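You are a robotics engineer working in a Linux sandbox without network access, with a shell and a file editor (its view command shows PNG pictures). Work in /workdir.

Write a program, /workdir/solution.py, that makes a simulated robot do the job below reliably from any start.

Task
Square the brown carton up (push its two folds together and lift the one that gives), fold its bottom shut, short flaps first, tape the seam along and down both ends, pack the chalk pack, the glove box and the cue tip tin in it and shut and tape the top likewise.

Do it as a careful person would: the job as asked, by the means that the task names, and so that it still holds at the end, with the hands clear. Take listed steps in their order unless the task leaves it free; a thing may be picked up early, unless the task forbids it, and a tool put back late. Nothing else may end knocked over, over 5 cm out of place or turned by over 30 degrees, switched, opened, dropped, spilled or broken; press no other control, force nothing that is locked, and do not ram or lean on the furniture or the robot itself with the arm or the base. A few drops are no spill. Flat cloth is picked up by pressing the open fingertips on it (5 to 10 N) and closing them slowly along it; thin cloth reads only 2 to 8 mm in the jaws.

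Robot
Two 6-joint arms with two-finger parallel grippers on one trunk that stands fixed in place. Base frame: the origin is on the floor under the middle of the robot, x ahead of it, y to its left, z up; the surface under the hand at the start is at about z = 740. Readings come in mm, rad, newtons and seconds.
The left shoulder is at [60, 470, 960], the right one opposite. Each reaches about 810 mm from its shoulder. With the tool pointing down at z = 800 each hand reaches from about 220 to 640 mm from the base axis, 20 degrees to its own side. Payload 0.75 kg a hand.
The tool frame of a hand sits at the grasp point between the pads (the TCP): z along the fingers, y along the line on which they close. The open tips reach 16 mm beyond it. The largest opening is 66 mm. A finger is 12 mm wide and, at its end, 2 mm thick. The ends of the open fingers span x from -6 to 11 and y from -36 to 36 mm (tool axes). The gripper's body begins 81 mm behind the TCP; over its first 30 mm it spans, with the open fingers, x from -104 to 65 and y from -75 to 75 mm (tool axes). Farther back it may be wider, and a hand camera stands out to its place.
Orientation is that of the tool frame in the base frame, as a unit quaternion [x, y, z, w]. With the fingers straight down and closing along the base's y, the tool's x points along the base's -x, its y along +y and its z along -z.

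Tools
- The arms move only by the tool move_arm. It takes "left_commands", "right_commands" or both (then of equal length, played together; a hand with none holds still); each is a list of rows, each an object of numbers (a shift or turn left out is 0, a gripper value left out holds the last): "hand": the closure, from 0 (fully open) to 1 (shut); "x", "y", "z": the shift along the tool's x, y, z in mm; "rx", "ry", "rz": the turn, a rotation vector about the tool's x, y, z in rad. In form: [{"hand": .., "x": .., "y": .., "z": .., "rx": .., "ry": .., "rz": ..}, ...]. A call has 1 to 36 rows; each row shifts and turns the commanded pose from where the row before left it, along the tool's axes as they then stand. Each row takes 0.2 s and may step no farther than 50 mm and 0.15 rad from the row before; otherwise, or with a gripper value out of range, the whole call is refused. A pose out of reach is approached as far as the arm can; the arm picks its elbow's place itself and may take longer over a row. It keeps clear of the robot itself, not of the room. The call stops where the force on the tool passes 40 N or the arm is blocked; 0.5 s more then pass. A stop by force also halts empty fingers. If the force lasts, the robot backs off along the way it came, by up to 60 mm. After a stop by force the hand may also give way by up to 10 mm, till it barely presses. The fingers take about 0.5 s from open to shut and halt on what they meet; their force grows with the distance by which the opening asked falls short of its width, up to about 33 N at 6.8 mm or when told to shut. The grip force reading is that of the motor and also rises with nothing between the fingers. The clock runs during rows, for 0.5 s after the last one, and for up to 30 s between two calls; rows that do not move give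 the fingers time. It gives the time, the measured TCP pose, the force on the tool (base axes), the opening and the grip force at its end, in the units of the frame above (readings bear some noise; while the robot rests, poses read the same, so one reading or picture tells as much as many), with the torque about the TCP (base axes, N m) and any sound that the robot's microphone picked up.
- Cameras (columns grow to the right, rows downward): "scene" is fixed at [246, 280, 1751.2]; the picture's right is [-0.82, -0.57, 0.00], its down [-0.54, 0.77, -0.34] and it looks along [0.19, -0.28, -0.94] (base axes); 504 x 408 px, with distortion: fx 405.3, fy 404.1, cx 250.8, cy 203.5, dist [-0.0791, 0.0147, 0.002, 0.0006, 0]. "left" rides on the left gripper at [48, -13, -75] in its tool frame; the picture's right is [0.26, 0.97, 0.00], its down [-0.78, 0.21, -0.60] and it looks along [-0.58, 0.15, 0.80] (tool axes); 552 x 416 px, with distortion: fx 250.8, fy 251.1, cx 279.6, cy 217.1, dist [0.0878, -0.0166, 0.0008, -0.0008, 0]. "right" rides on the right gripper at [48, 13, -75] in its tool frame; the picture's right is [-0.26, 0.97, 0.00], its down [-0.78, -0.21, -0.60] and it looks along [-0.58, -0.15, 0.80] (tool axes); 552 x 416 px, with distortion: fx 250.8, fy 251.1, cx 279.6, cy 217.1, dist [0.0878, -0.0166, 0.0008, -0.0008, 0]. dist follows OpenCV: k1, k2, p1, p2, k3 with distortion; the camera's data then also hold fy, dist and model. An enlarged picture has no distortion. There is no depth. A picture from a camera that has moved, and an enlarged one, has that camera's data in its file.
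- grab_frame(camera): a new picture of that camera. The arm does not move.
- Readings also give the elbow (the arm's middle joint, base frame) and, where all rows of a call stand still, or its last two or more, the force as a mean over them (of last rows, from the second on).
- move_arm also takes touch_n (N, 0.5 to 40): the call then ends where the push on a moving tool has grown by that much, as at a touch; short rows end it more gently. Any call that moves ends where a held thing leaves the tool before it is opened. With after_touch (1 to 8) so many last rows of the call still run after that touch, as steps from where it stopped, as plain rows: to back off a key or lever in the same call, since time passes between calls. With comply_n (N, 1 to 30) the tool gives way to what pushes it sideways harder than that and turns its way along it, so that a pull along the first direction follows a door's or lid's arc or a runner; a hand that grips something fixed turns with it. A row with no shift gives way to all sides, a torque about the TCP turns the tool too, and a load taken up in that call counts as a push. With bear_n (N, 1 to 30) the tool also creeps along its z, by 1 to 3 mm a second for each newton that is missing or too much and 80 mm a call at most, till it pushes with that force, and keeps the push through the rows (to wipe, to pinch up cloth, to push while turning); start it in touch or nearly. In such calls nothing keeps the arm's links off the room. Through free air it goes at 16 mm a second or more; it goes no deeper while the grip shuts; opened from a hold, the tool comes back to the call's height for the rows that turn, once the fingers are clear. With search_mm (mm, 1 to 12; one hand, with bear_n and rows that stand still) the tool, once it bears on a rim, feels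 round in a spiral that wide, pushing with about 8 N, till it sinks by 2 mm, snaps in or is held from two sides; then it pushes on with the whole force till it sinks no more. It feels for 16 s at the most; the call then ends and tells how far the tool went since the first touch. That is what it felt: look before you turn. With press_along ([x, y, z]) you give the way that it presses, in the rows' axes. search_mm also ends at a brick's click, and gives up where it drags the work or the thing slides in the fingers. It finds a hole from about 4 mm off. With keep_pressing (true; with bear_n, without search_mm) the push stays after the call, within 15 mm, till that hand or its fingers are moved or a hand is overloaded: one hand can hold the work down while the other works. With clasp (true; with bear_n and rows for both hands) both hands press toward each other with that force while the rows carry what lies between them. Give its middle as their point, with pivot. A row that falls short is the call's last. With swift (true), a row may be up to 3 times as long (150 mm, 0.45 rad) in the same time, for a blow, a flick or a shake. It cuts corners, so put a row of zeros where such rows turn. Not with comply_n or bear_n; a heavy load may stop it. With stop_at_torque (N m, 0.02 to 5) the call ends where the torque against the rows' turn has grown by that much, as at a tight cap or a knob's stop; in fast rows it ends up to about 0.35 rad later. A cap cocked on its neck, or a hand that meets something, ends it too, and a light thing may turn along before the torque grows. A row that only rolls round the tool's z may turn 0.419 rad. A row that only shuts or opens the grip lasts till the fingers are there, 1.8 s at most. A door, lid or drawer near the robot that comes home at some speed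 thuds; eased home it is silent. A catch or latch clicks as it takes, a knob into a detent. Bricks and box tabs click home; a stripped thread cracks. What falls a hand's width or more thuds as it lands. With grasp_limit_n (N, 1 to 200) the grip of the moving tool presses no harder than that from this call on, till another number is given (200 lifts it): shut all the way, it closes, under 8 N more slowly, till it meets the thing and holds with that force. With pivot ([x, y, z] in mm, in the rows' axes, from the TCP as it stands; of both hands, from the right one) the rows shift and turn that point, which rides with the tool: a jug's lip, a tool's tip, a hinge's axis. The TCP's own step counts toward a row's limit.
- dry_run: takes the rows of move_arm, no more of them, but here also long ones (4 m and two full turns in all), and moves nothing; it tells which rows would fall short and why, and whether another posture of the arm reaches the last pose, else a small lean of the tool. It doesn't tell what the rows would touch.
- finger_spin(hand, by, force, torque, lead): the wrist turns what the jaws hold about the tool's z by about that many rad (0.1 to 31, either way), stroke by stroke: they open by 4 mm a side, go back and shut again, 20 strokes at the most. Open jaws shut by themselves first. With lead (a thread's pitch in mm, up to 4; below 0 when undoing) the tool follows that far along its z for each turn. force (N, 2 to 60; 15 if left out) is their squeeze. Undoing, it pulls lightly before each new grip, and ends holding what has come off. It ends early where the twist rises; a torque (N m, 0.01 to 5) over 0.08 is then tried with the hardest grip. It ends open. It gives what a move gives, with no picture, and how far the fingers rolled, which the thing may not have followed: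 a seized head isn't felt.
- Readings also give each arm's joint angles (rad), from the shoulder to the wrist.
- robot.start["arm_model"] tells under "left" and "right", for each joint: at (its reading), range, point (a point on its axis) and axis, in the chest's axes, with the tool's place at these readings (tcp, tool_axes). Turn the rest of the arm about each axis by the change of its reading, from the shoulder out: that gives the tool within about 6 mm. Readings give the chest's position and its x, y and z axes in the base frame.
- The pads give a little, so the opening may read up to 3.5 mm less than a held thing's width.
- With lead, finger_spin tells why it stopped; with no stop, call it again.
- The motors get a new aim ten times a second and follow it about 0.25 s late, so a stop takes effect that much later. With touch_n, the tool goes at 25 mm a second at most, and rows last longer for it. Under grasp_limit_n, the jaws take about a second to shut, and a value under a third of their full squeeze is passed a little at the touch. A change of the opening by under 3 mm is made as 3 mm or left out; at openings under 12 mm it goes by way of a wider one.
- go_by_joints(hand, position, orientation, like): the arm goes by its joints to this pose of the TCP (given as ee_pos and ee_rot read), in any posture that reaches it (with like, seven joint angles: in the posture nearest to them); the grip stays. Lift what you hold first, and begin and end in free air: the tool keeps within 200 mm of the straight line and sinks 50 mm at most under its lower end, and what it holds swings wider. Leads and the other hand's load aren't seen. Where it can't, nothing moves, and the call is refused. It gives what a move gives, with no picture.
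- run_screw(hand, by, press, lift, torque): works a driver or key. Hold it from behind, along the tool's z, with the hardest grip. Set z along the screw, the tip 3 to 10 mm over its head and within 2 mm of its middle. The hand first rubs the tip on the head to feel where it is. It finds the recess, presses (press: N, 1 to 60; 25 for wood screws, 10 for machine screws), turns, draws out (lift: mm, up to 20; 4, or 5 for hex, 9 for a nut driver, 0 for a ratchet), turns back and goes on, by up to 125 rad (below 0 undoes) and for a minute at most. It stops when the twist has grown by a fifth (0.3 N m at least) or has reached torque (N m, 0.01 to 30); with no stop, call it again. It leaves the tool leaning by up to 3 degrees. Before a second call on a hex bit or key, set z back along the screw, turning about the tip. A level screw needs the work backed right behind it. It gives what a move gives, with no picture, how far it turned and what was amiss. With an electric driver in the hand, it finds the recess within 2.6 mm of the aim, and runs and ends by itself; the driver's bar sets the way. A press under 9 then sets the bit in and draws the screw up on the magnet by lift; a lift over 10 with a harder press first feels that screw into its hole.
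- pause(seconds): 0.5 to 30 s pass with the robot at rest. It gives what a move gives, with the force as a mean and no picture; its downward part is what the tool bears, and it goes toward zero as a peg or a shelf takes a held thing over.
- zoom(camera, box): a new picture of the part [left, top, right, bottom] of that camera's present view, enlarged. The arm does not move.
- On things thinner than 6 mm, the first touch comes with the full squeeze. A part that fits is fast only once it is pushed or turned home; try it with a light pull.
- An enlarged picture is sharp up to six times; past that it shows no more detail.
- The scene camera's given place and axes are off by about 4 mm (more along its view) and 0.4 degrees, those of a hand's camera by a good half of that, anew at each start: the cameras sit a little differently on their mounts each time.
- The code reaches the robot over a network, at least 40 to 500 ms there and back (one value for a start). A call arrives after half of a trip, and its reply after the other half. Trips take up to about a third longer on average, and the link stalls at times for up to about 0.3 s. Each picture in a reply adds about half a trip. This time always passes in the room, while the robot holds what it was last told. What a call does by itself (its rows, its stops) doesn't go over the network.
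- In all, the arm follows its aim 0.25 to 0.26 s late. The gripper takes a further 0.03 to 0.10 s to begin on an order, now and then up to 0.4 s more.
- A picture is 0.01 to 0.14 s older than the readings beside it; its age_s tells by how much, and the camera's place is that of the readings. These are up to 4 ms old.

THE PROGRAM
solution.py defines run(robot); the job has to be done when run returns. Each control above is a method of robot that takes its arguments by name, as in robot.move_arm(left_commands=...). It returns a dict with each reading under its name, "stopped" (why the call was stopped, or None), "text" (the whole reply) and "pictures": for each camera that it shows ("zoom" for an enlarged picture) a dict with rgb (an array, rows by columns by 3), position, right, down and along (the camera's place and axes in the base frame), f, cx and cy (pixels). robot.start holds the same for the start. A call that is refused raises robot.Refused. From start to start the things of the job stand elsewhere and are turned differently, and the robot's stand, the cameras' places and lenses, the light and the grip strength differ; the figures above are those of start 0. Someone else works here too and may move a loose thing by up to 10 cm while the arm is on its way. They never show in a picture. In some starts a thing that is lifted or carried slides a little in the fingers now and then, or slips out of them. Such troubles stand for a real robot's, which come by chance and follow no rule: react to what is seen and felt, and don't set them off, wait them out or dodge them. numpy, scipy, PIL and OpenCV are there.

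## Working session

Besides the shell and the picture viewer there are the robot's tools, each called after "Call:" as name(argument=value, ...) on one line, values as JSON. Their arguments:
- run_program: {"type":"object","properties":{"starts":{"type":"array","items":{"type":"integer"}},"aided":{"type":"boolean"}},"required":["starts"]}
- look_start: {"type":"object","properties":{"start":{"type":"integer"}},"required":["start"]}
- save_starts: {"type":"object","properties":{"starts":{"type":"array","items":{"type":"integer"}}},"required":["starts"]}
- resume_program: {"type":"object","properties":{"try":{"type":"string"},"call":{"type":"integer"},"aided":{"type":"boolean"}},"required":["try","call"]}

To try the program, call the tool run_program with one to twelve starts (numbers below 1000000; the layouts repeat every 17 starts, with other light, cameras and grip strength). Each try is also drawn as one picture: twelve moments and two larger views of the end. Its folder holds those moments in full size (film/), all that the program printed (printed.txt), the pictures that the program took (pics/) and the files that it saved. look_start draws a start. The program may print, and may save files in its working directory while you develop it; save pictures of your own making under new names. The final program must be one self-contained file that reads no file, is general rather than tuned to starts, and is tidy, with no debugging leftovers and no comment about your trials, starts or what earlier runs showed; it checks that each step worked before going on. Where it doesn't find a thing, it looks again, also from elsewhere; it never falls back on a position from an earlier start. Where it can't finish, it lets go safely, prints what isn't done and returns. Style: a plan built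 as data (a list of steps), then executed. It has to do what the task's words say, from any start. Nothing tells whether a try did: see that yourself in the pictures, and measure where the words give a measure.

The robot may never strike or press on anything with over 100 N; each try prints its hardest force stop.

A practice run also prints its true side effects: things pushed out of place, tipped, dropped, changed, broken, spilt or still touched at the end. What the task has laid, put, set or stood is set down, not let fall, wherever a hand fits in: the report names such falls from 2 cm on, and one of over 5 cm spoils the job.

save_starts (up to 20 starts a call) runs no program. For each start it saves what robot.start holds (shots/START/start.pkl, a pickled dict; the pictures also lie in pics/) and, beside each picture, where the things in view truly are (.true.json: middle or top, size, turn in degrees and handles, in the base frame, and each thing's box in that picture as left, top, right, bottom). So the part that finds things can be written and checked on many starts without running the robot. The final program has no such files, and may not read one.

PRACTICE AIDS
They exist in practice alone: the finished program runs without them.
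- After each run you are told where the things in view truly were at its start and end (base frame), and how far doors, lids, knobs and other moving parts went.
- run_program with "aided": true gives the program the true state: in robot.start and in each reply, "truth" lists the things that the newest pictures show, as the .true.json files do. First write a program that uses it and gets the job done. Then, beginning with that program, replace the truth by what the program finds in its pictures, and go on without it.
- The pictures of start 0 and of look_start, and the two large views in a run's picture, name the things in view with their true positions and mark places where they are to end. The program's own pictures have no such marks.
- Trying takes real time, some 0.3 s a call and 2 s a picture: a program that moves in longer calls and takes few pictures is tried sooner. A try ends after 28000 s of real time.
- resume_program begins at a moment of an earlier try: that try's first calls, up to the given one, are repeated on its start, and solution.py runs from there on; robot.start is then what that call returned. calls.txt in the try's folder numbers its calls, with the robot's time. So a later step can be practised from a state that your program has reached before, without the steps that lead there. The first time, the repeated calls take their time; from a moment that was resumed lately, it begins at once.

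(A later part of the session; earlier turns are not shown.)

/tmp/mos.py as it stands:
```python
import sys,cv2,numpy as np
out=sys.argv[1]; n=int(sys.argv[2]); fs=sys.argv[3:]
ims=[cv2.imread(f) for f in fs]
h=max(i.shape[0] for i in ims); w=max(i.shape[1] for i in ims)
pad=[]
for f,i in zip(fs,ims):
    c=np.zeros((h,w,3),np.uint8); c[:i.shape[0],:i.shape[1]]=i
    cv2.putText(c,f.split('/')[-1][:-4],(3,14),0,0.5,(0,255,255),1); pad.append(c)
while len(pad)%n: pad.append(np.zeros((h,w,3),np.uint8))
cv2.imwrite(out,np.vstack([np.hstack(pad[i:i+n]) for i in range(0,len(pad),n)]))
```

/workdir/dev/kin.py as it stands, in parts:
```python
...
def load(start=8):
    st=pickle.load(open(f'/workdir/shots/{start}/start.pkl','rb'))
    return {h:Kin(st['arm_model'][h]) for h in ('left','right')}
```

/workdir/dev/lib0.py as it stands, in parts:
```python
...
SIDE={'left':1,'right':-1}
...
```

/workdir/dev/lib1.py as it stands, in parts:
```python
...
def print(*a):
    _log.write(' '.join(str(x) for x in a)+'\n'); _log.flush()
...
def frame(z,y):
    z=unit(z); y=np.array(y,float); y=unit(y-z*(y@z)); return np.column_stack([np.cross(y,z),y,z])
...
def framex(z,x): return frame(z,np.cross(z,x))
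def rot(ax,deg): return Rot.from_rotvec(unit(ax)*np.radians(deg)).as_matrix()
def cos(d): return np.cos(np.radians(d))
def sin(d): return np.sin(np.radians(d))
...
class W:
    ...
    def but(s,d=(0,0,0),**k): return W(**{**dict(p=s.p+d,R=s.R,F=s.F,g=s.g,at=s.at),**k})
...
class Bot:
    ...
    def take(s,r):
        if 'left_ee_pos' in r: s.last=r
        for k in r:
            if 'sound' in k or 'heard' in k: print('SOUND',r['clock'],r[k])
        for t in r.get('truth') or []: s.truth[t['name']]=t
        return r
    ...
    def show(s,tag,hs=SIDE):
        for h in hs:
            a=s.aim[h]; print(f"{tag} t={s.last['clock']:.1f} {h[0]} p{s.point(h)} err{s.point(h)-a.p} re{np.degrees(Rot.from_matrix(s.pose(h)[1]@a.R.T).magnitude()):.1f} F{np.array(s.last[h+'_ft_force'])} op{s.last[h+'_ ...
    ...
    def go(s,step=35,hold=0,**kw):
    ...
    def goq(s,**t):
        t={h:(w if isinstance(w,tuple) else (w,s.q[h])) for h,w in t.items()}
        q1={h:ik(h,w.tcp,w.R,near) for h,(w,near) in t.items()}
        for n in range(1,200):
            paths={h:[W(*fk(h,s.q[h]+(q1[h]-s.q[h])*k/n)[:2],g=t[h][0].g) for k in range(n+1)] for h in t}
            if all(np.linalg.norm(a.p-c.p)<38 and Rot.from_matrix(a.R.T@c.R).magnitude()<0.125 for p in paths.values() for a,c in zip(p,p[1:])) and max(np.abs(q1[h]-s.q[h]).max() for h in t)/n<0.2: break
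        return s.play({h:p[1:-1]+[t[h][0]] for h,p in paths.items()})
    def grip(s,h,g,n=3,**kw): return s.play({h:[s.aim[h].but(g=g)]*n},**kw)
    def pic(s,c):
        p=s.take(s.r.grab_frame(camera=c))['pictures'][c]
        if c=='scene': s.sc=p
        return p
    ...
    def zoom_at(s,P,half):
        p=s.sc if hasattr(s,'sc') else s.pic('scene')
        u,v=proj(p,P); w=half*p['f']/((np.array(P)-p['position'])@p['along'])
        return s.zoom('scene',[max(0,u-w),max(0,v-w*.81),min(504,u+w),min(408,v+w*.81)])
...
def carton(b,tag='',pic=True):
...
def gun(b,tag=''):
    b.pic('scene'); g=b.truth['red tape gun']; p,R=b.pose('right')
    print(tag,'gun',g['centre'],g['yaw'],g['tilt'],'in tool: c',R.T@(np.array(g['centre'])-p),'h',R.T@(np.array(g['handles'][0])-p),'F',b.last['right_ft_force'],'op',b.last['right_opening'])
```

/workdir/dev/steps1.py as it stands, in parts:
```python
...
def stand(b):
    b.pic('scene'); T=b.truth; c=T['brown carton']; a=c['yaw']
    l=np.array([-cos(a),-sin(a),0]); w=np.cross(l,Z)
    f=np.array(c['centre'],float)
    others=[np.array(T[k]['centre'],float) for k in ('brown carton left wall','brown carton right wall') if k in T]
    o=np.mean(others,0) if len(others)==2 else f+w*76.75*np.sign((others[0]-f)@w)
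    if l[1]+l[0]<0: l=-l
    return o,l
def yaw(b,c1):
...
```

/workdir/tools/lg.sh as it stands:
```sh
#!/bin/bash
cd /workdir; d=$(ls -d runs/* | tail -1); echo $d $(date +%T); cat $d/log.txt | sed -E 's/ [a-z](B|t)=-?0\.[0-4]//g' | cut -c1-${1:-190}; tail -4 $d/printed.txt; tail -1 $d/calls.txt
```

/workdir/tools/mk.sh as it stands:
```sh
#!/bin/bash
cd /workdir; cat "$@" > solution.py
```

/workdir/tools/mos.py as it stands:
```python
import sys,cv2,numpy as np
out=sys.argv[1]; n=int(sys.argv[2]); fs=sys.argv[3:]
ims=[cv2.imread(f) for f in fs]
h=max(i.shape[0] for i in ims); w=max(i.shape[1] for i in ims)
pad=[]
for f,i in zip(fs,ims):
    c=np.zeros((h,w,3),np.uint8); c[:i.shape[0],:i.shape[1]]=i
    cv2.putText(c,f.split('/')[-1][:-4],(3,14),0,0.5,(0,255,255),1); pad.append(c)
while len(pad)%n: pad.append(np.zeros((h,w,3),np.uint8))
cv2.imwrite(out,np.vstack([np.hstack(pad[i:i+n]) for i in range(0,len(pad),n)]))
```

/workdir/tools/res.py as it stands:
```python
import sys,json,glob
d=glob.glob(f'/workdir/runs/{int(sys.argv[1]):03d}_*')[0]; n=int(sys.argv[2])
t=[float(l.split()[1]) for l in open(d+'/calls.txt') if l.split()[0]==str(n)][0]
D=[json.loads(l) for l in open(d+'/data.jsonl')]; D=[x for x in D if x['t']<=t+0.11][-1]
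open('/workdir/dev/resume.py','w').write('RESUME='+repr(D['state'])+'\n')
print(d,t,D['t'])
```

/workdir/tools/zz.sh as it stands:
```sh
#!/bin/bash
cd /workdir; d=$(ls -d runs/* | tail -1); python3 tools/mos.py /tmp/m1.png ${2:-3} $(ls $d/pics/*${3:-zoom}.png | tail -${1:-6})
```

Call:
resume_program(try="019_start8", call=23, aided=true)

```text
start 8: the program ran to its end; ended at 86 s after 24 calls; force stops 0; side effects: none; picture: runs/022_start8/film.png
truly, at the start (base frame, mm): chalk pack middle [616.0, 193.0, 753.0], turned -109.0 degrees; brown carton inside top [410.0, -55.0, 818.0], turned -90.0 degrees; glove box middle [497.0, 154.0, 756.0], turned -129.0 degrees; cue tip tin middle [409.0, 254.0, 752.0], turned 49.0 degrees; brown carton back bottom flap middle [366.0, -205.0, 751.0], turned to 0.0 degrees (shut 90.0, open 0.0); brown carton front bottom flap middle [366.0, -55.0, 742.0], turned to 0.0 degrees (shut 90.0, open 0.0); brown carton right bottom flap middle [370.0, -240.0, 744.0], turned to -0.0 degrees (shut 90.0, open 0.0); brown carton left bottom flap middle [370.0, -20.0, 748.0], turned to 0.0 degrees (shut 90.0, open 0.0); brown carton back wall middle [455.0, -205.0, 751.0], turned to 178.0 degrees (shut 90.0, open 0.0); brown carton right wall middle [455.0, -240.0, 744.0], turned to 2.0 degrees (shut 90.0, open 0.0); brown carton left wall middle [455.0, -20.0, 748.0], turned to 2.0 degrees (shut 90.0, open 0.0); brown carton back top flap middle [544.0, -205.0, 751.0], turned to 0.0 degrees (shut 90.0, open 0.0); brown carton right top flap middle [540.0, -240.0, 744.0], turned to -0.0 degrees (shut 90.0, open 0.0); brown carton front top flap middle [544.0, -55.0, 742.0], turned to 0.0 degrees (shut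 90.0, open 0.0); brown carton left top flap middle [540.0, -20.0, 748.0], turned to 0.0 degrees (shut 90.0, open 0.0)
truly, at the end (base frame, mm): brown carton middle [342.0, -23.0, 866.0], turned -88.0 degrees; chalk pack middle [616.0, 193.0, 753.0], turned -109.0 degrees; brown carton inside top [419.0, -20.0, 911.0], turned -88.0 degrees; glove box middle [497.0, 154.0, 756.0], turned -129.0 degrees; cue tip tin middle [409.0, 254.0, 752.0], turned 49.0 degrees; brown carton left bottom flap middle [415.0, 51.0, 923.0], turned to 75.4 degrees (shut 90.0, open 0.0); brown carton right bottom flap middle [423.0, -98.0, 922.0], turned to 76.1 degrees (shut 90.0, open 0.0); brown carton front bottom flap middle [342.0, -23.0, 955.0], turned to -0.1 degrees (shut 90.0, open 0.0); brown carton back bottom flap middle [496.0, -24.0, 955.0], turned to -0.3 degrees (shut 90.0, open 0.0); brown carton right wall middle [423.0, -135.0, 866.0], turned to 87.4 degrees (shut 90.0, open 0.0); brown carton left wall middle [415.0, 88.0, 866.0], turned to 87.4 degrees (shut 90.0, open 0.0); brown carton back wall middle [496.0, -24.0, 866.0], turned to 92.6 degrees (shut 90.0, open 0.0); brown carton right top flap middle [422.0, -135.0, 782.0], turned to -0.0 degrees (shut 90.0, open 0.0); brown carton left top flap middle [415.0, 88.0, 782.0], turned to -0.0 degrees (shut 90.0, open 0.0); brown carton front top flap middle [342.0, -23.0, 778.0], turned to 0.6 degrees (shut 90.0, open 0.0); brown carton back top flap middle [495.0, -24.0, 778.0], turned to 0.9 degrees (shut 90.0, open 0.0)
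truly, parts that move: brown carton back bottom flap turns from 90 (shut) to 0 (open) degrees: 0 at the start, -0.3 to 0.1 on the way, -0.3 at the end; brown carton front bottom flap turns from 90 (shut) to 0 (open) degrees: 0 at the start, -0.1 to 0 on the way, -0.1 at the end; brown carton right bottom flap turns from 90 (shut) to 0 (open) degrees: -0 at the start, -0 to 127.7 on the way, 76.1 at the end; brown carton left bottom flap turns from 90 (shut) to 0 (open) degrees: 0 at the start, 0 to 126 on the way, 75.4 at the end; brown carton back wall turns from 90 (shut) to 0 (open) degrees: 178 at the start, 92 to 178 on the way, 92.6 at the end; brown carton right wall turns from 90 (shut) to 0 (open) degrees: 2 at the start, 2 to 88 on the way, 87.4 at the end; brown carton left wall turns from 90 (shut) to 0 (open) degrees: 2 at the start, 2 to 88 on the way, 87.4 at the end; brown carton back top flap turns from 90 (shut) to 0 (open) degrees: 0 at the start, -1 to 0.9 on the way, 0.9 at the end
```

```bash
cd /workdir; tools/lg.sh 260; tools/zz.sh 3
```

```text
runs/022_start8 13:03:17
 C[341.0, -25.0, 866.0] yaw-89.0 tilt90 bW=92.0 lW=88.0 rW=88.0
[418. -25. 866.] [-0.  1.  0.]
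top135 C[338.0, -24.0, 866.0] yaw-88.0 tilt90 lB=111.1 rB=113.5 bt=-1.0 ft=1.6 bW=92.2 lW=87.8 rW=87.8
 t=60.3 l p[417.5  50.8 897.4] err[ 0.9 -6.2  8.3] re0.9 F[ 0.3 -1.8  5.8] op0.0
 t=60.3 r p[ 421.1 -101.   896.5] err[1.6 6.1 7.5] re1.1 F[2.1 1.6 5.1] op0.0
free C[340.0, -24.0, 866.0] yaw-88.0 tilt90 lB=57.7 rB=59.3 bt=0.6 ft=0.6 bW=92.4 lW=87.6 rW=87.6
top150 C[341.0, -23.0, 866.0] yaw-88.0 tilt90 lB=124.2 rB=127.6 bt=0.6 ft=0.5 bW=92.6 lW=87.4 rW=87.4
 t=66.0 l p[413.1  54.8 888.4] err[-3.4 -9.1  5.8] re0.9 F[ 2.4 -6.   3.6] op0.0
 t=66.0 r p[ 417.1 -105.6  888.4] err[-2.5  8.3  5.8] re1.2 F[2.7 4.7 4.3] op0.0
free C[341.0, -23.0, 866.0] yaw-88.0 tilt90 lB=65.5 rB=67.4 bt=0.7 ft=0.6 bW=92.6 lW=87.4 rW=87.4
top150 C[341.0, -23.0, 866.0] yaw-88.0 tilt90 lB=124.4 rB=124.8 bt=0.9 ft=0.6 bW=92.6 lW=87.4 rW=87.4
 t=71.8 l p[414.   55.5 888.6] err[-2.4 -8.4  6. ] re1.1 F[ 3.4 -5.7  3.8] op0.0
 t=71.8 r p[ 418.  -105.7  890.2] err[-1.5  8.2  7.6] re1.3 F[1.7 3.7 5. ] op0.0
free C[342.0, -23.0, 866.0] yaw-88.0 tilt90 lB=75.4 rB=76.1 bt=0.9 ft=0.6 bW=92.6 lW=87.4 rW=87.4
{'name': 'brown carton left bottom flap', 'centre': [415.0, 51.0, 923.0], 'handles': [[438.0, 22.0, 930.0]], 'moves': 'turns', 'axis': [1.0, -0.01, 0.0], 'pivot': [415.0, 88.0, 913.0], 'now': 75.4, 'shut_open': [90.0, 0.0]}
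{'name': 'brown carton front bottom flap', 'centre': [342.0, -23.0, 955.0], 'handles': [[340.0, 13.0, 985.0]], 'moves': 'turns', 'axis': [-0.03, 1.0, 0.0], 'pivot': [342.0, -23.0, 917.0], 'now': -0.1, 'shut_open': [90.0, 0.0]}
{'name': 'brown carton left wall', 'centre': [415.0, 88.0, 866.0], 'moves': 'turns', 'axis': [0.0, 0.0, 1.0], 'pivot': [490.0, 86.0, 866.0], 'now': 87.4, 'shut_open': [90.0, 0.0]}
free C[342.0, -23.0, 866.0] yaw-88.0 tilt90 lB=75.4 rB=76.1 bt=0.9 ft=0.6 bW=92.6 lW=87.4 rW=87.4
47 85.5 s grab_frame
```

View /tmp/m1.png

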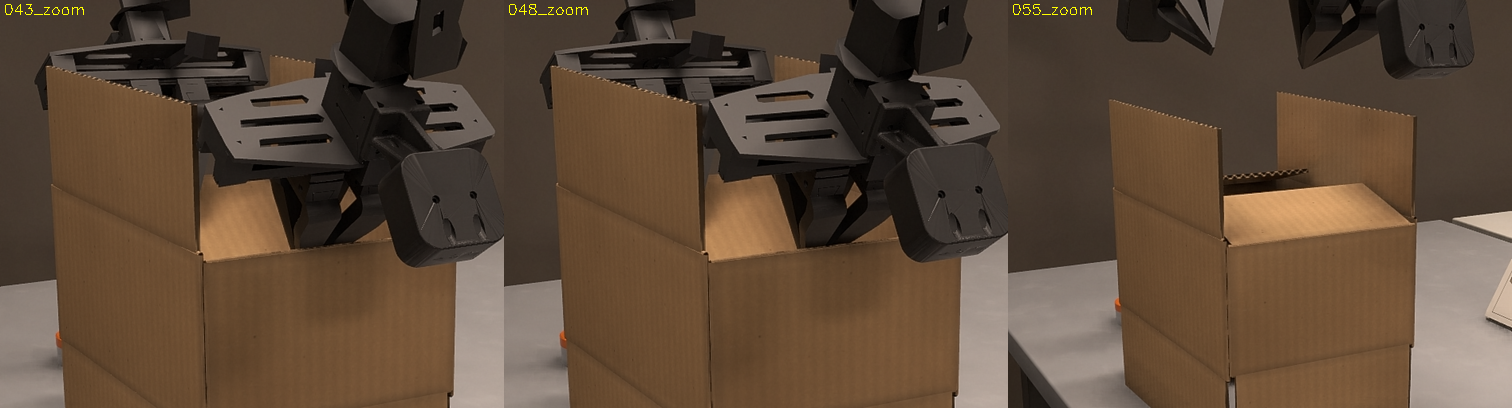

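```bash
cd /workdir; python3 tools/res.py 19 23; cat > dev/e14.py <<'E'
def run(robot):
    b=Bot(robot); carton(b)
    o,l=stand(b); print(o,l); w=np.cross(l,Z); o[2]=917
    def out(h,phi,r=55,off=0):
        s=SIDE[h]; n=-w*s
        p=o+n*(75-r*sin(phi)-off*cos(phi))+Z*(r*cos(phi)-off*sin(phi))
        return W(p,framex(-l*s*sin(40)-Z*cos(40),l*s),g=1,at=(3,0,16))
    b.goq(**{h:out(h,0,120,15) for h in SIDE}); b.go(**{h:out(h,0,55,15) for h in SIDE},step=15); b.zoom_at(o,200)
    b.go(**{h:[out(h,a,55,2) for a in np.linspace(0,-45,5)] for h in SIDE},step=12); carton(b,'45'); b.show('')
    b.go(**{h:[out(h,a,55,2) for a in np.linspace(-45,-110,6)] for h in SIDE},step=12); carton(b,'110'); b.show(''); b.zoom_at(o,200)
    b.go(**{h:[out(h,a,55,2) for a in np.linspace(-110,-30,6)]+[out(h,0,120,0)] for h in SIDE},step=15); carton(b,'free')
    o,l=stand(b); o[2]=913
    def tip(h,phi,r=48,off=0):
        s=SIDE[h]; n=l*s; tl=np.interp(phi,[0,90,150],[55,25,10])
        p=o+n*(110-r*sin(phi)+(3.5+off)*cos(phi))+Z*(r*cos(phi)+(3.5+off)*sin(phi))
        return W(p,framex(-n*sin(tl)-Z*cos(tl),-n),g=1,at=(np.interp(phi,[0,60],[5,-5]),0,16))
    b.go(**{h:b.aim[h].but(l*SIDE[h]*130) for h in SIDE}); b.goq(**{h:tip(h,0,55,40) for h in SIDE})
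    last=0
    for top,wait in ((140,0),(140,8),(140,30),(170,0),(170,8)):
        b.go(**{h:[tip(h,a) for a in np.linspace(last,top,10)] for h in SIDE},step=12); carton(b,f'top{top}'); b.show('')
        if wait: b.take(robot.pause(seconds=wait)); carton(b,f'wait{wait}')
        else: b.zoom_at(o,150)
        last=60
        b.go(**{h:[tip(h,a) for a in np.linspace(top,last,5)] for h in SIDE},step=15); carton(b,'free')
    b.go(**{h:tip(h,45,100,60) for h in SIDE}); b.take(robot.pause(seconds=10)); carton(b,'free'); b.zoom_at(o,200)
E
tools/mk.sh dev/lib1.py dev/resume.py dev/steps1.py dev/e14.py
```

```text
/workdir/runs/019_start8 52.9 52.6
```

Call:
resume_program(try="019_start8", call=23, aided=true)

```text
start 8: the program crashed; ended at 69 s after 13 calls; force stops 0; side effects: none; picture: runs/023_start8/film.png
truly, at the start (base frame, mm): chalk pack middle [616.0, 193.0, 753.0], turned -109.0 degrees; brown carton inside top [410.0, -55.0, 818.0], turned -90.0 degrees; glove box middle [497.0, 154.0, 756.0], turned -129.0 degrees; cue tip tin middle [409.0, 254.0, 752.0], turned 49.0 degrees; brown carton back bottom flap middle [366.0, -205.0, 751.0], turned to 0.0 degrees (shut 90.0, open 0.0); brown carton front bottom flap middle [366.0, -55.0, 742.0], turned to 0.0 degrees (shut 90.0, open 0.0); brown carton right bottom flap middle [370.0, -240.0, 744.0], turned to -0.0 degrees (shut 90.0, open 0.0); brown carton left bottom flap middle [370.0, -20.0, 748.0], turned to 0.0 degrees (shut 90.0, open 0.0); brown carton back wall middle [455.0, -205.0, 751.0], turned to 178.0 degrees (shut 90.0, open 0.0); brown carton right wall middle [455.0, -240.0, 744.0], turned to 2.0 degrees (shut 90.0, open 0.0); brown carton left wall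 middle [455.0, -20.0, 748.0], turned to 2.0 degrees (shut 90.0, open 0.0); brown carton back top flap middle [544.0, -205.0, 751.0], turned to 0.0 degrees (shut 90.0, open 0.0); brown carton right top flap middle [540.0, -240.0, 744.0], turned to -0.0 degrees (shut 90.0, open 0.0); brown carton front top flap middle [544.0, -55.0, 742.0], turned to 0.0 degrees (shut 90.0, open 0.0); brown carton left top flap middle [540.0, -20.0, 748.0], turned to 0.0 degrees (shut 90.0, open 0.0)
truly, at the end (base frame, mm): brown carton middle [354.0, -109.0, 866.0], turned -42.0 degrees; chalk pack middle [616.0, 193.0, 753.0], turned -109.0 degrees; brown carton inside top [405.0, -52.0, 911.0], turned -42.0 degrees; glove box middle [518.0, 181.0, 756.0], turned -127.0 degrees; cue tip tin middle [409.0, 254.0, 752.0], turned 49.0 degrees; brown carton left bottom flap middle [317.0, 28.0, 951.0], turned to 1.4 degrees (shut 90.0, open 0.0); brown carton back bottom flap middle [445.0, 15.0, 955.0], turned to -0.3 degrees (shut 90.0, open 0.0); brown carton right bottom flap middle [482.0, -122.0, 951.0], turned to 1.0 degrees (shut 90.0, open 0.0); brown carton front bottom flap middle [353.0, -109.0, 955.0], turned to -0.8 degrees (shut 90.0, open 0.0); brown carton left wall middle [317.0, 28.0, 866.0], turned to 95.8 degrees (shut 90.0, open 0.0); brown carton back wall middle [445.0, 15.0, 866.0], turned to 84.2 degrees (shut 90.0, open 0.0); brown carton right wall middle [483.0, -122.0, 866.0], turned to 95.8 degrees (shut 90.0, open 0.0); brown carton left top flap middle [317.0, 28.0, 782.0], turned to -0.0 degrees (shut 90.0, open 0.0); brown carton right top flap middle [482.0, -122.0, 782.0], turned to -0.0 degrees (shut 90.0, open 0.0); brown carton front top flap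 middle [354.0, -109.0, 778.0], turned to -0.0 degrees (shut 90.0, open 0.0); leaflet middle [829.0, -130.0, 873.0], turned -90.0 degrees
truly, parts that move: brown carton back bottom flap turns from 90 (shut) to 0 (open) degrees: 0 at the start, -4.5 to 0 on the way, -0.3 at the end; brown carton front bottom flap turns from 90 (shut) to 0 (open) degrees: 0 at the start, -9.3 to 0 on the way, -0.8 at the end; brown carton right bottom flap turns from 90 (shut) to 0 (open) degrees: -0 at the start, -0 to 14.7 on the way, 1 at the end; brown carton left bottom flap turns from 90 (shut) to 0 (open) degrees: 0 at the start, 0 to 7.9 on the way, 1.4 at the end; brown carton back wall turns from 90 (shut) to 0 (open) degrees: 178 at the start, 45 to 178 on the way, 84.2 at the end; brown carton right wall turns from 90 (shut) to 0 (open) degrees: 2 at the start, 2 to 135 on the way, 95.8 at the end; brown carton left wall turns from 90 (shut) to 0 (open) degrees: 2 at the start, 2 to 135 on the way, 95.8 at the end; brown carton back top flap turns from 90 (shut) to 0 (open) degrees: 0 at the start, 0 to 2.6 on the way, 1.7 at the end
Traceback (most recent call last):
  File "solution.py", line 209, in run
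    b.go(**{h:b.aim[h].but(l*SIDE[h]*130) for h in SIDE}); b.goq(**{h:tip(h,0,55,40) for h in SIDE})
    ~~~~^^^^^^^^^^^^^^^^^^^^^^^^^^^^^^^^^^^^^^^^^^^^^^^^^
  File "solution.py", line 98, in go
    return s.play(paths,**kw)
           ~~~~~~^^^^^^^^^^^^
  File "solution.py", line 79, in play
    r=s.take(s.r.move_arm(**{h+'_commands':[s.row(h,p[min(i,len(p)-1)]) for i in range(i0,min(n,i0+36))] for h,p in paths.items()},**kw))
                                            ~~~~~^^^^^^^^^^^^^^^^^^^^^^
  File "solution.py", line 65, in row
    if margin(q)<0 or np.abs(q-s.q[h]).max()>0.7: raise RuntimeError(f'{h} cannot reach {w.tcp} q={np.degrees(q)} from {np.degrees(s.q[h])}')
                                                  ^^^^^^^^^^^^^^^^^^^^^^^^^^^^^^^^^^^^^^^^^^^^^^^^^^^^^^^^^^^^^^^^^^^^^^^^^^^^^^^^^^^^^^^^^^^
RuntimeError: left cannot reach [ 415.3  -83.6 1051.2] q=[-50.3  50.8  19.6 -24.3  77.6  37.1] from [-50.8  35.5  48.  -25.9  65.5  42.4]
```

```bash
cd /workdir; tools/lg.sh 160; tools/zz.sh 5
```

```text
runs/023_start8 13:05:13
 C[341.0, -25.0, 866.0] yaw-89.0 tilt90 bW=92.0 lW=88.0 rW=88.0
[418. -25. 866.] [-0.  1.  0.]
45 C[390.0, -100.0, 884.0] yaw-47.0 tilt98 bB=-0.7 fB=-1.3 lB=3.5 rB=1.8 bt=2.5 bW=58.0 lW=122.0 rW=122.0
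 t=61.2 l p[305.3 -27.9 953.7] err[-0.2 -0.9 -3.6] re0.6 F[ 4.2 -5.2 -0.5] op0.0
 t=61.2 r p[531.1 -23.3 955.7] err[ 0.6 -0.2 -1.6] re0.6 F[-11.1  -7.3  -2.4] op0.0
110 C[389.0, -95.0, 866.0] yaw-48.0 tilt90 bB=-0.7 fB=-1.3 lB=5.3 rB=1.6 bt=1.7 bW=66.1 lW=113.9 rW=113.9
 t=64.3 l p[295.  -34.  928.6] err[ 4.4 -6.8 28.5] re4.2 F[-4.8  5.1 21. ] op0.0
 t=64.3 r p[552.9 -21.9 931.8] err[ 7.6  0.9 31.7] re3.1 F[ 7.1  2.7 15.8] op0.0
free C[354.0, -109.0, 866.0] yaw-42.0 tilt90 fB=-0.8 lB=1.4 rB=1.0 bW=84.2 lW=95.8 rW=95.8
  File "solution.py", line 65, in row
    if margin(q)<0 or np.abs(q-s.q[h]).max()>0.7: raise RuntimeError(f'{h} cannot reach {w.tcp} q={np.degrees(q)} from {np.degrees(s.q[h])}')
                                                  ^^^^^^^^^^^^^^^^^^^^^^^^^^^^^^^^^^^^^^^^^^^^^^^^^^^^^^^^^^^^^^^^^^^^^^^^^^^^^^^^^^^^^^^^^^^
RuntimeError: left cannot reach [ 415.3  -83.6 1051.2] q=[-50.3  50.8  19.6 -24.3  77.6  37.1] from [-50.8  35.5  48.  -25.9  65.5  42.4]
36 69.1 s grab_frame
```

View /tmp/m1.png

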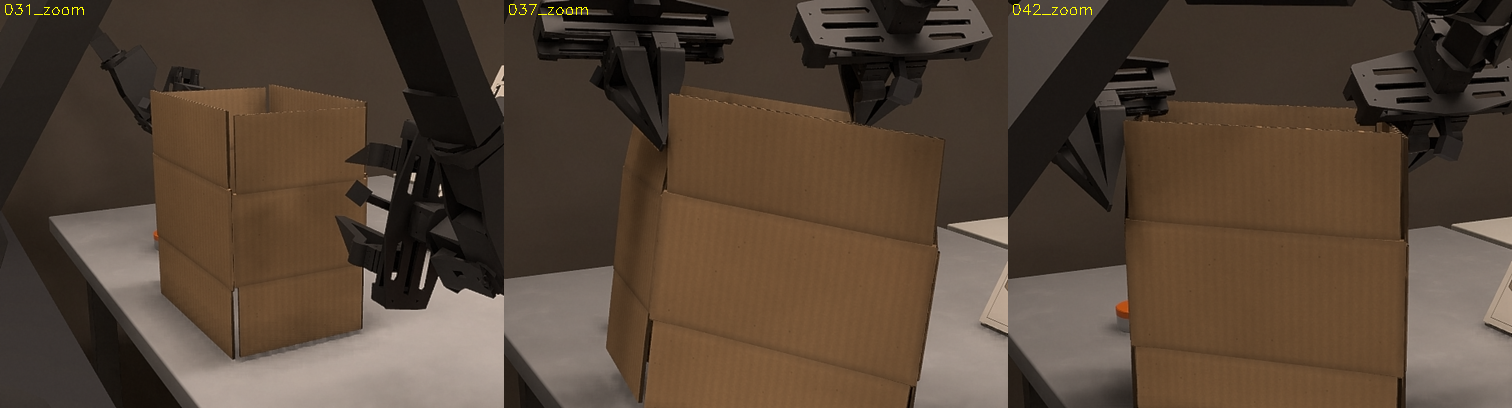

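```bash
cd /workdir; python3 tools/res.py 19 23; cat > dev/e14.py <<'E'
def run(robot):
    b=Bot(robot); carton(b)
    o,l=stand(b); print(o,l); w=np.cross(l,Z); o[2]=913
    def tip(h,phi,r=45,off=0):
        s=SIDE[h]; n=l*s; tl=np.interp(phi,[0,90,140],[50,25,3])
        p=o+n*(110-r*sin(phi)+(3.5+off)*cos(phi))+Z*(r*cos(phi)+(3.5+off)*sin(phi))
        return W(p,framex(-n*sin(tl)-Z*cos(tl),-n)@rot(Z,45*s),g=1,at=(np.interp(phi,[0,60],[5,-5]),0,16))
    b.go(**{h:b.aim[h].but(Z*60) for h in SIDE}); b.goq(**{h:tip(h,0,55,40) for h in SIDE})
    last=0
    for top,wait in ((150,0),(150,8),(150,30),(175,0),(175,8)):
        b.go(**{h:[tip(h,a) for a in np.linspace(last,top,10)] for h in SIDE},step=12); carton(b,f'top{top}'); b.show('')
        if wait: b.take(robot.pause(seconds=wait)); carton(b,f'wait{wait}')
        else: b.zoom_at(o,150)
        last=60
        b.go(**{h:[tip(h,a) for a in np.linspace(top,last,5)] for h in SIDE},step=15); carton(b,'free')
    b.go(**{h:tip(h,45,100,60) for h in SIDE}); b.take(robot.pause(seconds=10)); carton(b,'free'); b.zoom_at(o,200)
E
tools/mk.sh dev/lib1.py dev/resume.py dev/steps1.py dev/e14.py
```

```text
/workdir/runs/019_start8 52.9 52.6
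```

Call:
resume_program(try="019_start8", call=23, aided=true)

```text
start 8: the program ran to its end; ended at 148 s after 36 calls; force stops 0; side effects: none; picture: runs/024_start8/film.png
truly, at the start (base frame, mm): chalk pack middle [616.0, 193.0, 753.0], turned -109.0 degrees; brown carton inside top [410.0, -55.0, 818.0], turned -90.0 degrees; glove box middle [497.0, 154.0, 756.0], turned -129.0 degrees; cue tip tin middle [409.0, 254.0, 752.0], turned 49.0 degrees; brown carton back bottom flap middle [366.0, -205.0, 751.0], turned to 0.0 degrees (shut 90.0, open 0.0); brown carton front bottom flap middle [366.0, -55.0, 742.0], turned to 0.0 degrees (shut 90.0, open 0.0); brown carton right bottom flap middle [370.0, -240.0, 744.0], turned to -0.0 degrees (shut 90.0, open 0.0); brown carton left bottom flap middle [370.0, -20.0, 748.0], turned to 0.0 degrees (shut 90.0, open 0.0); brown carton back wall middle [455.0, -205.0, 751.0], turned to 178.0 degrees (shut 90.0, open 0.0); brown carton right wall middle [455.0, -240.0, 744.0], turned to 2.0 degrees (shut 90.0, open 0.0); brown carton left wall middle [455.0, -20.0, 748.0], turned to 2.0 degrees (shut 90.0, open 0.0); brown carton back top flap middle [544.0, -205.0, 751.0], turned to 0.0 degrees (shut 90.0, open 0.0); brown carton right top flap middle [540.0, -240.0, 744.0], turned to -0.0 degrees (shut 90.0, open 0.0); brown carton front top flap middle [544.0, -55.0, 742.0], turned to 0.0 degrees (shut 90.0, open 0.0); brown carton left top flap middle [540.0, -20.0, 748.0], turned to 0.0 degrees (shut 90.0, open 0.0)
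truly, at the end (base frame, mm): brown carton middle [333.0, -32.0, 866.0], turned -88.0 degrees; chalk pack middle [616.0, 193.0, 753.0], turned -109.0 degrees; brown carton inside top [410.0, -29.0, 911.0], turned -88.0 degrees; glove box middle [497.0, 154.0, 756.0], turned -129.0 degrees; brown carton left bottom flap middle [407.0, 47.0, 925.0], turned to 71.8 degrees (shut 90.0, open 0.0); brown carton right bottom flap middle [412.0, -102.0, 915.0], turned to 88.0 degrees (shut 90.0, open 0.0); brown carton back bottom flap middle [486.0, -24.0, 955.0], turned to 0.6 degrees (shut 90.0, open 0.0); brown carton front bottom flap middle [333.0, -32.0, 955.0], turned to 0.0 degrees (shut 90.0, open 0.0); brown carton left wall middle [405.0, 84.0, 866.0], turned to 90.6 degrees (shut 90.0, open 0.0); brown carton right wall middle [414.0, -140.0, 866.0], turned to 90.6 degrees (shut 90.0, open 0.0); brown carton back wall middle [486.0, -24.0, 866.0], turned to 89.4 degrees (shut 90.0, open 0.0); brown carton left top flap middle [405.0, 84.0, 782.0], turned to -0.0 degrees (shut 90.0, open 0.0); brown carton right top flap middle [414.0, -140.0, 782.0], turned to -0.0 degrees (shut 90.0, open 0.0); brown carton back top flap middle [485.0, -24.0, 778.0], turned to 1.8 degrees (shut 90.0, open 0.0); brown carton front top flap middle [333.0, -32.0, 778.0], turned to 0.3 degrees (shut 90.0, open 0.0)
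truly, parts that move: brown carton back bottom flap turns from 90 (shut) to 0 (open) degrees: 0 at the start, 0 to 4.2 on the way, 0.6 at the end; brown carton front bottom flap turns from 90 (shut) to 0 (open) degrees: 0 at the start, 0 to 0 on the way, 0 at the end; brown carton right bottom flap turns from 90 (shut) to 0 (open) degrees: -0 at the start, -0 to 146.2 on the way, 88 at the end; brown carton left bottom flap turns from 90 (shut) to 0 (open) degrees: 0 at the start, 0 to 119.6 on the way, 71.8 at the end; brown carton back wall turns from 90 (shut) to 0 (open) degrees: 178 at the start, 88.7 to 178 on the way, 89.4 at the end; brown carton right wall turns from 90 (shut) to 0 (open) degrees: 2 at the start, 2 to 91.3 on the way, 90.6 at the end; brown carton left wall turns from 90 (shut) to 0 (open) degrees: 2 at the start, 2 to 91.3 on the way, 90.6 at the end; brown carton back top flap turns from 90 (shut) to 0 (open) degrees: 0 at the start, -2.9 to 1.8 on the way, 1.8 at the end
```

```bash
cd /workdir; tools/lg.sh 160; tools/zz.sh 3
```

```text
runs/024_start8 13:08:55
 C[341.0, -25.0, 866.0] yaw-89.0 tilt90 bW=92.0 lW=88.0 rW=88.0
[418. -25. 866.] [-0.  1.  0.]
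top150 C[332.0, -23.0, 866.0] yaw-89.0 tilt90 bB=2.0 lB=113.7 rB=134.4 bt=-2.3 ft=5.1 bW=92.0 lW=88.0 rW=88.0
 t=62.2 l p[424.1  50.2 898.2] err[ 7.5 -9.3 22.4] re3.6 F[ 0.9  0.2 15.6] op0.0
 t=62.2 r p[ 416.  -102.9  880. ] err[-3.5  6.5  4.2] re0.8 F[0.8 3.1 3.2] op0.0
free C[334.0, -26.0, 866.0] yaw-88.0 tilt90 bB=1.3 lB=61.3 rB=84.6 bt=-0.7 ft=1.5 bW=92.5 lW=87.5 rW=87.5
top150 C[333.0, -27.0, 866.0] yaw-88.0 tilt90 bB=2.2 lB=113.5 rB=133.2 bt=-0.8 ft=1.8 bW=92.3 lW=87.7 rW=87.7
 t=67.9 l p[420.6  46.8 898.1] err[  4.1 -12.6  22.3] re3.5 F[  7.8 -10.9  11.9] op0.0
 t=67.9 r p[ 418.3 -103.6  879.5] err[-1.2  5.9  3.7] re1.0 F[4.5 7.8 1.6] op0.0
wait8 C[332.0, -27.0, 866.0] yaw-88.0 tilt90 bB=2.4 lB=113.7 rB=133.9 bt=-0.9 ft=1.9 bW=92.3 lW=87.7 rW=87.7
free C[333.0, -27.0, 866.0] yaw-88.0 tilt90 bB=1.4 lB=67.9 rB=80.0 ft=1.3 bW=92.4 lW=87.6 rW=87.6
top150 C[332.0, -27.0, 866.0] yaw-88.0 tilt90 bB=1.9 lB=113.3 rB=132.5 bt=-0.6 ft=1.4 bW=92.4 lW=87.6 rW=87.6
 t=82.2 l p[421.   46.8 898.2] err[  4.5 -12.6  22.5] re3.4 F[  6.  -10.4  12.3] op0.0
 t=82.2 r p[ 418.8 -103.1  879.8] err[-0.7  6.4  4. ] re1.0 F[4.7 5.7 2.9] op0.0
wait30 C[332.0, -27.0, 866.0] yaw-88.0 tilt90 bB=2.2 lB=113.6 rB=133.6 bt=-0.9 ft=1.6 bW=92.4 lW=87.6 rW=87.6
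free C[332.0, -27.0, 866.0] yaw-88.0 tilt90 bB=1.4 lB=67.9 rB=87.1 bt=-0.6 ft=1.2 bW=92.6 lW=87.4 rW=87.4
top175 C[325.0, -30.0, 866.0] yaw-88.0 tilt90 bB=4.2 lB=118.3 rB=146.2 bt=-2.8 ft=3.1 bW=88.9 lW=91.1 rW=91.1
 t=118.5 l p[414.1  53.6 896.9] err[ -2.1 -24.   28.4] re4.9 F[  7.1 -14.6  13.5] op0.0
 t=118.5 r p[ 411.5 -110.9  871.3] err[-8.3 16.7  2.8] re1.9 F[ 5.3 14.3  0.7] op0.0
free C[332.0, -33.0, 866.0] yaw-87.0 tilt90 bB=1.0 lB=69.3 rB=84.3 bt=1.6 bW=89.5 lW=90.5 rW=90.5
top175 C[326.0, -30.0, 866.0] yaw-88.0 tilt90 bB=3.9 lB=119.3 rB=145.9 bt=-2.2 ft=2.2 bW=89.0 lW=91.0 rW=91.0
 t=124.3 l p[414.9  54.  896.7] err[ -1.3 -23.6  28.2] re5.1 F[  6.8 -15.1  14.7] op0.0
 t=124.3 r p[ 412.2 -110.9  871.6] err[-7.6 16.6  3.1] re2.0 F[ 5.8 14.8  1.1] op0.0
wait8 C[325.0, -30.0, 866.0] yaw-88.0 tilt90 bB=3.9 lB=119.6 rB=145.8 bt=-2.5 ft=2.3 bW=88.7 lW=91.3 rW=91.3
free C[333.0, -32.0, 866.0] yaw-88.0 tilt90 bB=0.6 lB=71.8 rB=88.0 bt=1.8 bW=89.4 lW=90.6 rW=90.6
free C[333.0, -32.0, 866.0] yaw-88.0 tilt90 bB=0.6 lB=71.8 rB=88.0 bt=1.8 bW=89.4 lW=90.6 rW=90.6
59 148.2 s zoom
```

View /tmp/m1.png

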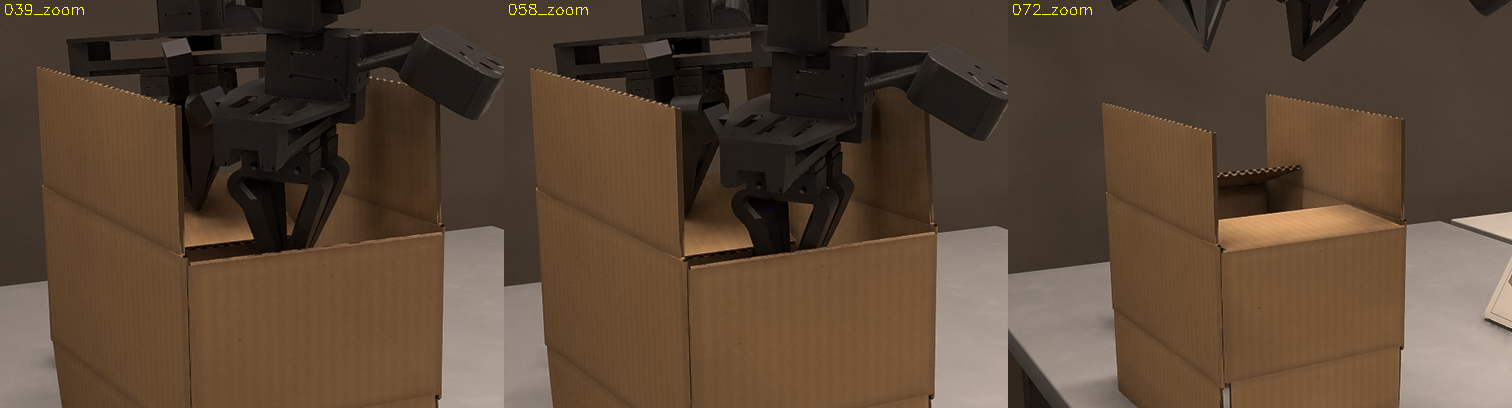

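```bash
cd /workdir; python3 tools/res.py 19 23; cat >> dev/steps1.py <<'E'
def short_flaps(b,o,l,zc):
    o=o.copy(); o[2]=zc; w=np.cross(l,Z)
    def tip(h,phi,r=45,off=0,f=1):
        s=SIDE[h]; n=l*s; tl=np.interp(phi,[0,90,140],[50,25,1]); nrm=n*cos(phi)+Z*sin(phi)
        p=o+n*(110-r*sin(phi))+Z*r*cos(phi)+nrm*(3.5+off)-w*3
        return W(p,framex(-n*sin(tl)-Z*cos(tl),-n)@rot(Z,55*s),-nrm*f*np.interp(phi,[0,50,130,155],[0,3,4.5,7]),1,(np.interp(phi,[0,60],[5,-5]),0,16))
    b.go(**{h:b.aim[h].but(Z*60) for h in SIDE}); b.goq(**{h:tip(h,0,55,40) for h in SIDE})
    b.go(**{h:[tip(h,a) for a in np.linspace(0,155,14)] for h in SIDE},step=12); carton(b,'over'); b.show('')
    b.take(b.r.pause(seconds=5))
    b.go(**{h:[tip(h,a,f=(a-80)/100) for a in np.linspace(145,80,5)]+[tip(h,45,110,60,0)] for h in SIDE},step=[15]*5+[30]); carton(b,'free')
def long_flaps(b,o,l,zc):
    o=o.copy(); o[2]=zc; w=np.cross(Z,l)
    def tip(h,phi,r=55,off=0,f=1):
        s=SIDE[h]; n=w*s; tl=np.interp(phi,[0,90],[65,50]); nrm=n*cos(phi)+Z*sin(phi)
        p=o+n*(75-r*sin(phi))+Z*r*cos(phi)+nrm*(3.5+off)
        return W(p,framex(-n*sin(tl)-Z*cos(tl),-n),-nrm*f*np.interp(phi,[0,50,80,90],[0,4,4,6]),0.5,(np.interp(phi,[0,40],[5,-5]),0,16))
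    b.goq(**{h:tip(h,0,60,50) for h in SIDE})
    for a0,a1 in ((0,15),(15,45),(45,90)):
        b.go(**{h:[tip(h,a) for a in np.linspace(a0,a1,5)] for h in SIDE},step=10); carton(b,f'long{a1}'); b.show('')
    b.take(b.r.pause(seconds=5)); b.zoom_at(o,200)
    b.go(**{h:[tip(h,a,f=(a-50)/50) for a in (80,65,50)]+[tip(h,50,70,60,0)] for h in SIDE},step=[15]*3+[30]); carton(b,'free')
ROLLER=np.array([-182,-32.5,33.5]); GUN=np.array([[-cos(12),0,sin(12)],[0,1,0],[-sin(12),0,-cos(12)]]).T
def gun_pose(p,l,lean,F=(0,0,0)):
    u=-Z*cos(lean)+l*sin(lean); w=np.cross(l,Z); Rg=np.column_stack([u,np.cross(w,u),w])
    return W(p,Rg@GUN.T,F,1,ROLLER)
def pick_gun(b):
    b.pic('scene'); g=b.truth['red tape gun']; a=g['yaw']; u=np.array([cos(a),sin(a),0]); v=np.cross(Z,u)
    b.mem['gun']=G=np.array(g['centre'],float)-42*u-17*v; R=frame(-Z,v); b.mem['gunR']=R
    b.goq(right=W(G+Z*170,R,g=0.2)); b.go(right=[W(G+Z*30,R),W(G-Z*3,R)],step=[35,10]); b.grip('right',1,5)
    b.load['right']=(4.0,np.array([-50,15,5.]))
    b.go(right=[W(G+Z*60,R),W(G+Z*260,R)],step=[10,25]); gun(b,'lift')
E
cat > dev/e15.py <<'E'
def run(robot):
    b=Bot(robot); carton(b)
    short_flaps(b,*stand(b),913)
    yaw(b,np.array([410,-30,866.])); b.go(right=b.aim['right'].but([0,-80,0]))
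    long_flaps(b,*stand(b),917)
    o,l=stand(b); o[2]=920.5; w=np.cross(Z,l)
    b.go(right=b.aim['right'].but([0,-150,0]),left=b.aim['left'].but([0,60,0]))
    pick_gun(b)
    hold=lambda z,F:W(o-l*55+Z*z,framex(l*sin(30)-Z*cos(30),l*1.),-Z*F,0.25,(-5,0,16))
    b.goq(left=hold(75,0),right=(gun_pose(o+l*150-w*60+Z*40,l,0),np.array([0.3,0.5,1.5,1.6,1.2,1.2]))); gun(b,'vertical')
    b.go(left=[hold(30,0),hold(0,8),hold(0,15)],step=10); carton(b,'held'); b.show(''); b.zoom_at(o,250)
E
tools/mk.sh dev/lib1.py dev/resume.py dev/steps1.py dev/e15.py
```

```text
/workdir/runs/019_start8 52.9 52.6
```

Call:
resume_program(try="019_start8", call=23, aided=true)

```text
start 8: the program ran to its end; ended at 128 s after 45 calls; force stops 0; side effects: carton front bottom is still touched; tape gun is still touched; carton back bottom is still touched; picture: runs/025_start8/film.png
truly, at the start (base frame, mm): chalk pack middle [616.0, 193.0, 753.0], turned -109.0 degrees; brown carton inside top [410.0, -55.0, 818.0], turned -90.0 degrees; glove box middle [497.0, 154.0, 756.0], turned -129.0 degrees; cue tip tin middle [409.0, 254.0, 752.0], turned 49.0 degrees; brown carton back bottom flap middle [366.0, -205.0, 751.0], turned to 0.0 degrees (shut 90.0, open 0.0); brown carton front bottom flap middle [366.0, -55.0, 742.0], turned to 0.0 degrees (shut 90.0, open 0.0); brown carton right bottom flap middle [370.0, -240.0, 744.0], turned to -0.0 degrees (shut 90.0, open 0.0); brown carton left bottom flap middle [370.0, -20.0, 748.0], turned to 0.0 degrees (shut 90.0, open 0.0); brown carton back wall middle [455.0, -205.0, 751.0], turned to 178.0 degrees (shut 90.0, open 0.0); brown carton right wall middle [455.0, -240.0, 744.0], turned to 2.0 degrees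 (shut 90.0, open 0.0); brown carton left wall middle [455.0, -20.0, 748.0], turned to 2.0 degrees (shut 90.0, open 0.0); brown carton back top flap middle [544.0, -205.0, 751.0], turned to 0.0 degrees (shut 90.0, open 0.0); brown carton right top flap middle [540.0, -240.0, 744.0], turned to -0.0 degrees (shut 90.0, open 0.0); brown carton front top flap middle [544.0, -55.0, 742.0], turned to 0.0 degrees (shut 90.0, open 0.0); brown carton left top flap middle [540.0, -20.0, 748.0], turned to 0.0 degrees (shut 90.0, open 0.0)
truly, at the end (base frame, mm): brown carton middle [398.0, -81.0, 866.0], turned -5.0 degrees; chalk pack middle [616.0, 193.0, 753.0], turned -109.0 degrees; brown carton inside top [405.0, -5.0, 911.0], turned -5.0 degrees; glove box middle [497.0, 154.0, 756.0], turned -129.0 degrees; brown carton left bottom flap middle [335.0, 1.0, 914.0], turned to 89.1 degrees (shut 90.0, open 0.0); brown carton front bottom flap middle [401.0, -45.0, 931.0], turned to 69.1 degrees (shut 90.0, open 0.0); red tape gun middle [610.0, -79.0, 1100.0], turned 89.0 degrees; brown carton back bottom flap middle [415.0, 36.0, 930.0], turned to 69.2 degrees (shut 90.0, open 0.0); brown carton left wall middle [297.0, 6.0, 866.0], turned to 87.6 degrees (shut 90.0, open 0.0); brown carton right bottom flap middle [482.0, -10.0, 914.0], turned to 89.1 degrees (shut 90.0, open 0.0); brown carton back wall middle [419.0, 71.0, 866.0], turned to 92.4 degrees (shut 90.0, open 0.0); brown carton left top flap middle [297.0, 6.0, 781.0], turned to -0.0 degrees (shut 90.0, open 0.0); brown carton front top flap middle [398.0, -82.0, 778.0], turned to -1.8 degrees (shut 90.0, open 0.0); brown carton right wall middle [520.0, -15.0, 866.0], turned to 87.6 degrees (shut 90.0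, open 0.0); brown carton back top flap middle [419.0, 68.0, 778.0], turned to 4.8 degrees (shut 90.0, open 0.0); brown carton right top flap middle [520.0, -16.0, 781.0], turned to -0.0 degrees (shut 90.0, open 0.0)
truly, parts that move: brown carton back bottom flap turns from 90 (shut) to 0 (open) degrees: 0 at the start, 0 to 78 on the way, 69.2 at the end; brown carton front bottom flap turns from 90 (shut) to 0 (open) degrees: 0 at the start, -1.8 to 82 on the way, 69.1 at the end; brown carton right bottom flap turns from 90 (shut) to 0 (open) degrees: -0 at the start, -0 to 149.2 on the way, 89.1 at the end; brown carton left bottom flap turns from 90 (shut) to 0 (open) degrees: 0 at the start, 0 to 149.9 on the way, 89.1 at the end; brown carton back wall turns from 90 (shut) to 0 (open) degrees: 178 at the start, 91.9 to 178 on the way, 92.4 at the end; brown carton right wall turns from 90 (shut) to 0 (open) degrees: 2 at the start, 2 to 88.1 on the way, 87.6 at the end; brown carton left wall turns from 90 (shut) to 0 (open) degrees: 2 at the start, 2 to 88.1 on the way, 87.6 at the end; brown carton back top flap turns from 90 (shut) to 0 (open) degrees: 0 at the start, -0.9 to 4.8 on the way, 4.8 at the end
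```

```bash
cd /workdir; tools/lg.sh 160; tools/zz.sh 2
```

```text
runs/025_start8 13:12:14
 C[341.0, -25.0, 866.0] yaw-89.0 tilt90 bW=92.0 lW=88.0 rW=88.0
over C[334.0, -23.0, 866.0] yaw-88.0 tilt90 lB=149.8 rB=149.1 bt=-0.7 ft=4.2 bW=91.9 lW=88.0 rW=88.1
 t=61.0 l p[418.6  63.5 875.3] err[5.1 0.8 1.6] re0.4 F[  6.9 -13.    3.6] op0.0
 t=61.0 r p[ 423.7 -115.   877.7] err[ 7.2 -2.1  4. ] re0.8 F[ 6.8 13.2  3.9] op0.0
free C[333.0, -23.0, 866.0] yaw-88.0 tilt90 lB=89.1 rB=88.8 ft=2.0 bW=92.0 lW=88.0 rW=88.0
pinched C[333.0, -23.0, 866.0] yaw-89.0 tilt90 lB=89.1 rB=88.7 ft=1.6 bW=92.0 lW=88.0 rW=88.0
p t=77.9 r p[334.6 -24.  971.3] err[ 1.8  1.7 -3.7] re0.5 F[ 5.9 10.2  1.6] op2.3
yawed C[413.0, -105.0, 872.0] yaw-1.0 tilt91 fB=-1.8 lB=89.1 rB=88.7 ft=1.5 bW=92.6 lW=87.4 rW=87.4
p t=81.8 r p[ 410.  -107.1  976.4] err[ 0.  -0.3 -0.6] re0.5 F[-7.  -6.8 -3.8] op2.3
free C[413.0, -106.0, 866.0] yaw-1.0 tilt90 fB=-1.4 lB=89.0 rB=88.6 ft=1.5 bW=92.6 lW=87.4 rW=87.4
long15 C[412.0, -105.0, 866.0] yaw-1.0 tilt90 bB=10.3 fB=11.0 lB=89.0 rB=88.6 ft=1.1 bW=92.6 lW=87.4 rW=87.4
 t=93.3 l p[426.1  39.1 971.1] err[6.9 4.5 0.1] re1.0 F[-4.5  8.5  0.3] op32.9
 t=93.3 r p[422.8 -98.2 971.2] err[ 5.9 -4.6  0.1] re0.9 F[-4.8 -7.1 -0.2] op33.5
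long45 C[412.0, -104.0, 866.0] yaw-1.0 tilt90 bB=34.1 fB=37.1 lB=89.0 rB=88.6 bt=0.7 ft=0.6 bW=92.6 lW=87.4 rW=87.4
 t=95.1 l p[428.4  16.3 959.6] err[9.7 7.2 1.2] re1.1 F[-4.4  9.4  3.6] op32.9
 t=95.1 r p[425.  -74.2 959.1] err[ 7.7 -6.1  0.8] re1.3 F[-4.7 -9.8  2.6] op33.5
long90 C[412.0, -103.0, 866.0] yaw-1.0 tilt90 bB=76.9 fB=80.8 lB=89.5 rB=89.4 bt=1.6 bW=92.6 lW=87.4 rW=87.4
 t=97.8 l p[427.5  -7.5 925.9] err[9.1 2.  5.4] re1.0 F[-2.4  3.7  4.9] op33.5
 t=97.8 r p[424.9 -51.3 924.9] err[ 7.2 -1.8  4.4] re1.1 F[-2.  -3.8  5.1] op33.1
free C[403.0, -103.0, 866.0] yaw-2.0 tilt90 bB=44.4 fB=46.8 lB=89.1 rB=88.7 bt=1.4 bW=92.5 lW=87.5 rW=87.5
lift gun [486.0, -462.0, 1006.0] 5.0 26 in tool: c [-45.8  16.9  14.9] h [ 39.7   0.2 -24.2] F [0.4, 0.3, -8.0] op 21.8
vertical gun [610.0, -79.0, 1101.0] 89.0 106 in tool: c [-42.8  16.8  15.8] h [ 40.1  -0.2 -27.7] F [0.5, -0.4, -2.2] op 21.8
held C[398.0, -81.0, 866.0] yaw-5.0 tilt90 bB=69.2 fB=69.0 lB=89.1 rB=89.1 bt=4.8 ft=-1.8 bW=92.4 lW=87.6 rW=87.6
 t=127.9 l p[351.6 -30.4 925.4] err[-2.4 -6.3  4.9] re1.1 F[ 1.6 -5.9 16.1] op48.1
 t=127.9 r p[560.5 -88.2 960.3] err[ 3.7  3.  -0.2] re0.2 F[ 1.2  0.  -3. ] op21.8
68 128.3 s zoom
```

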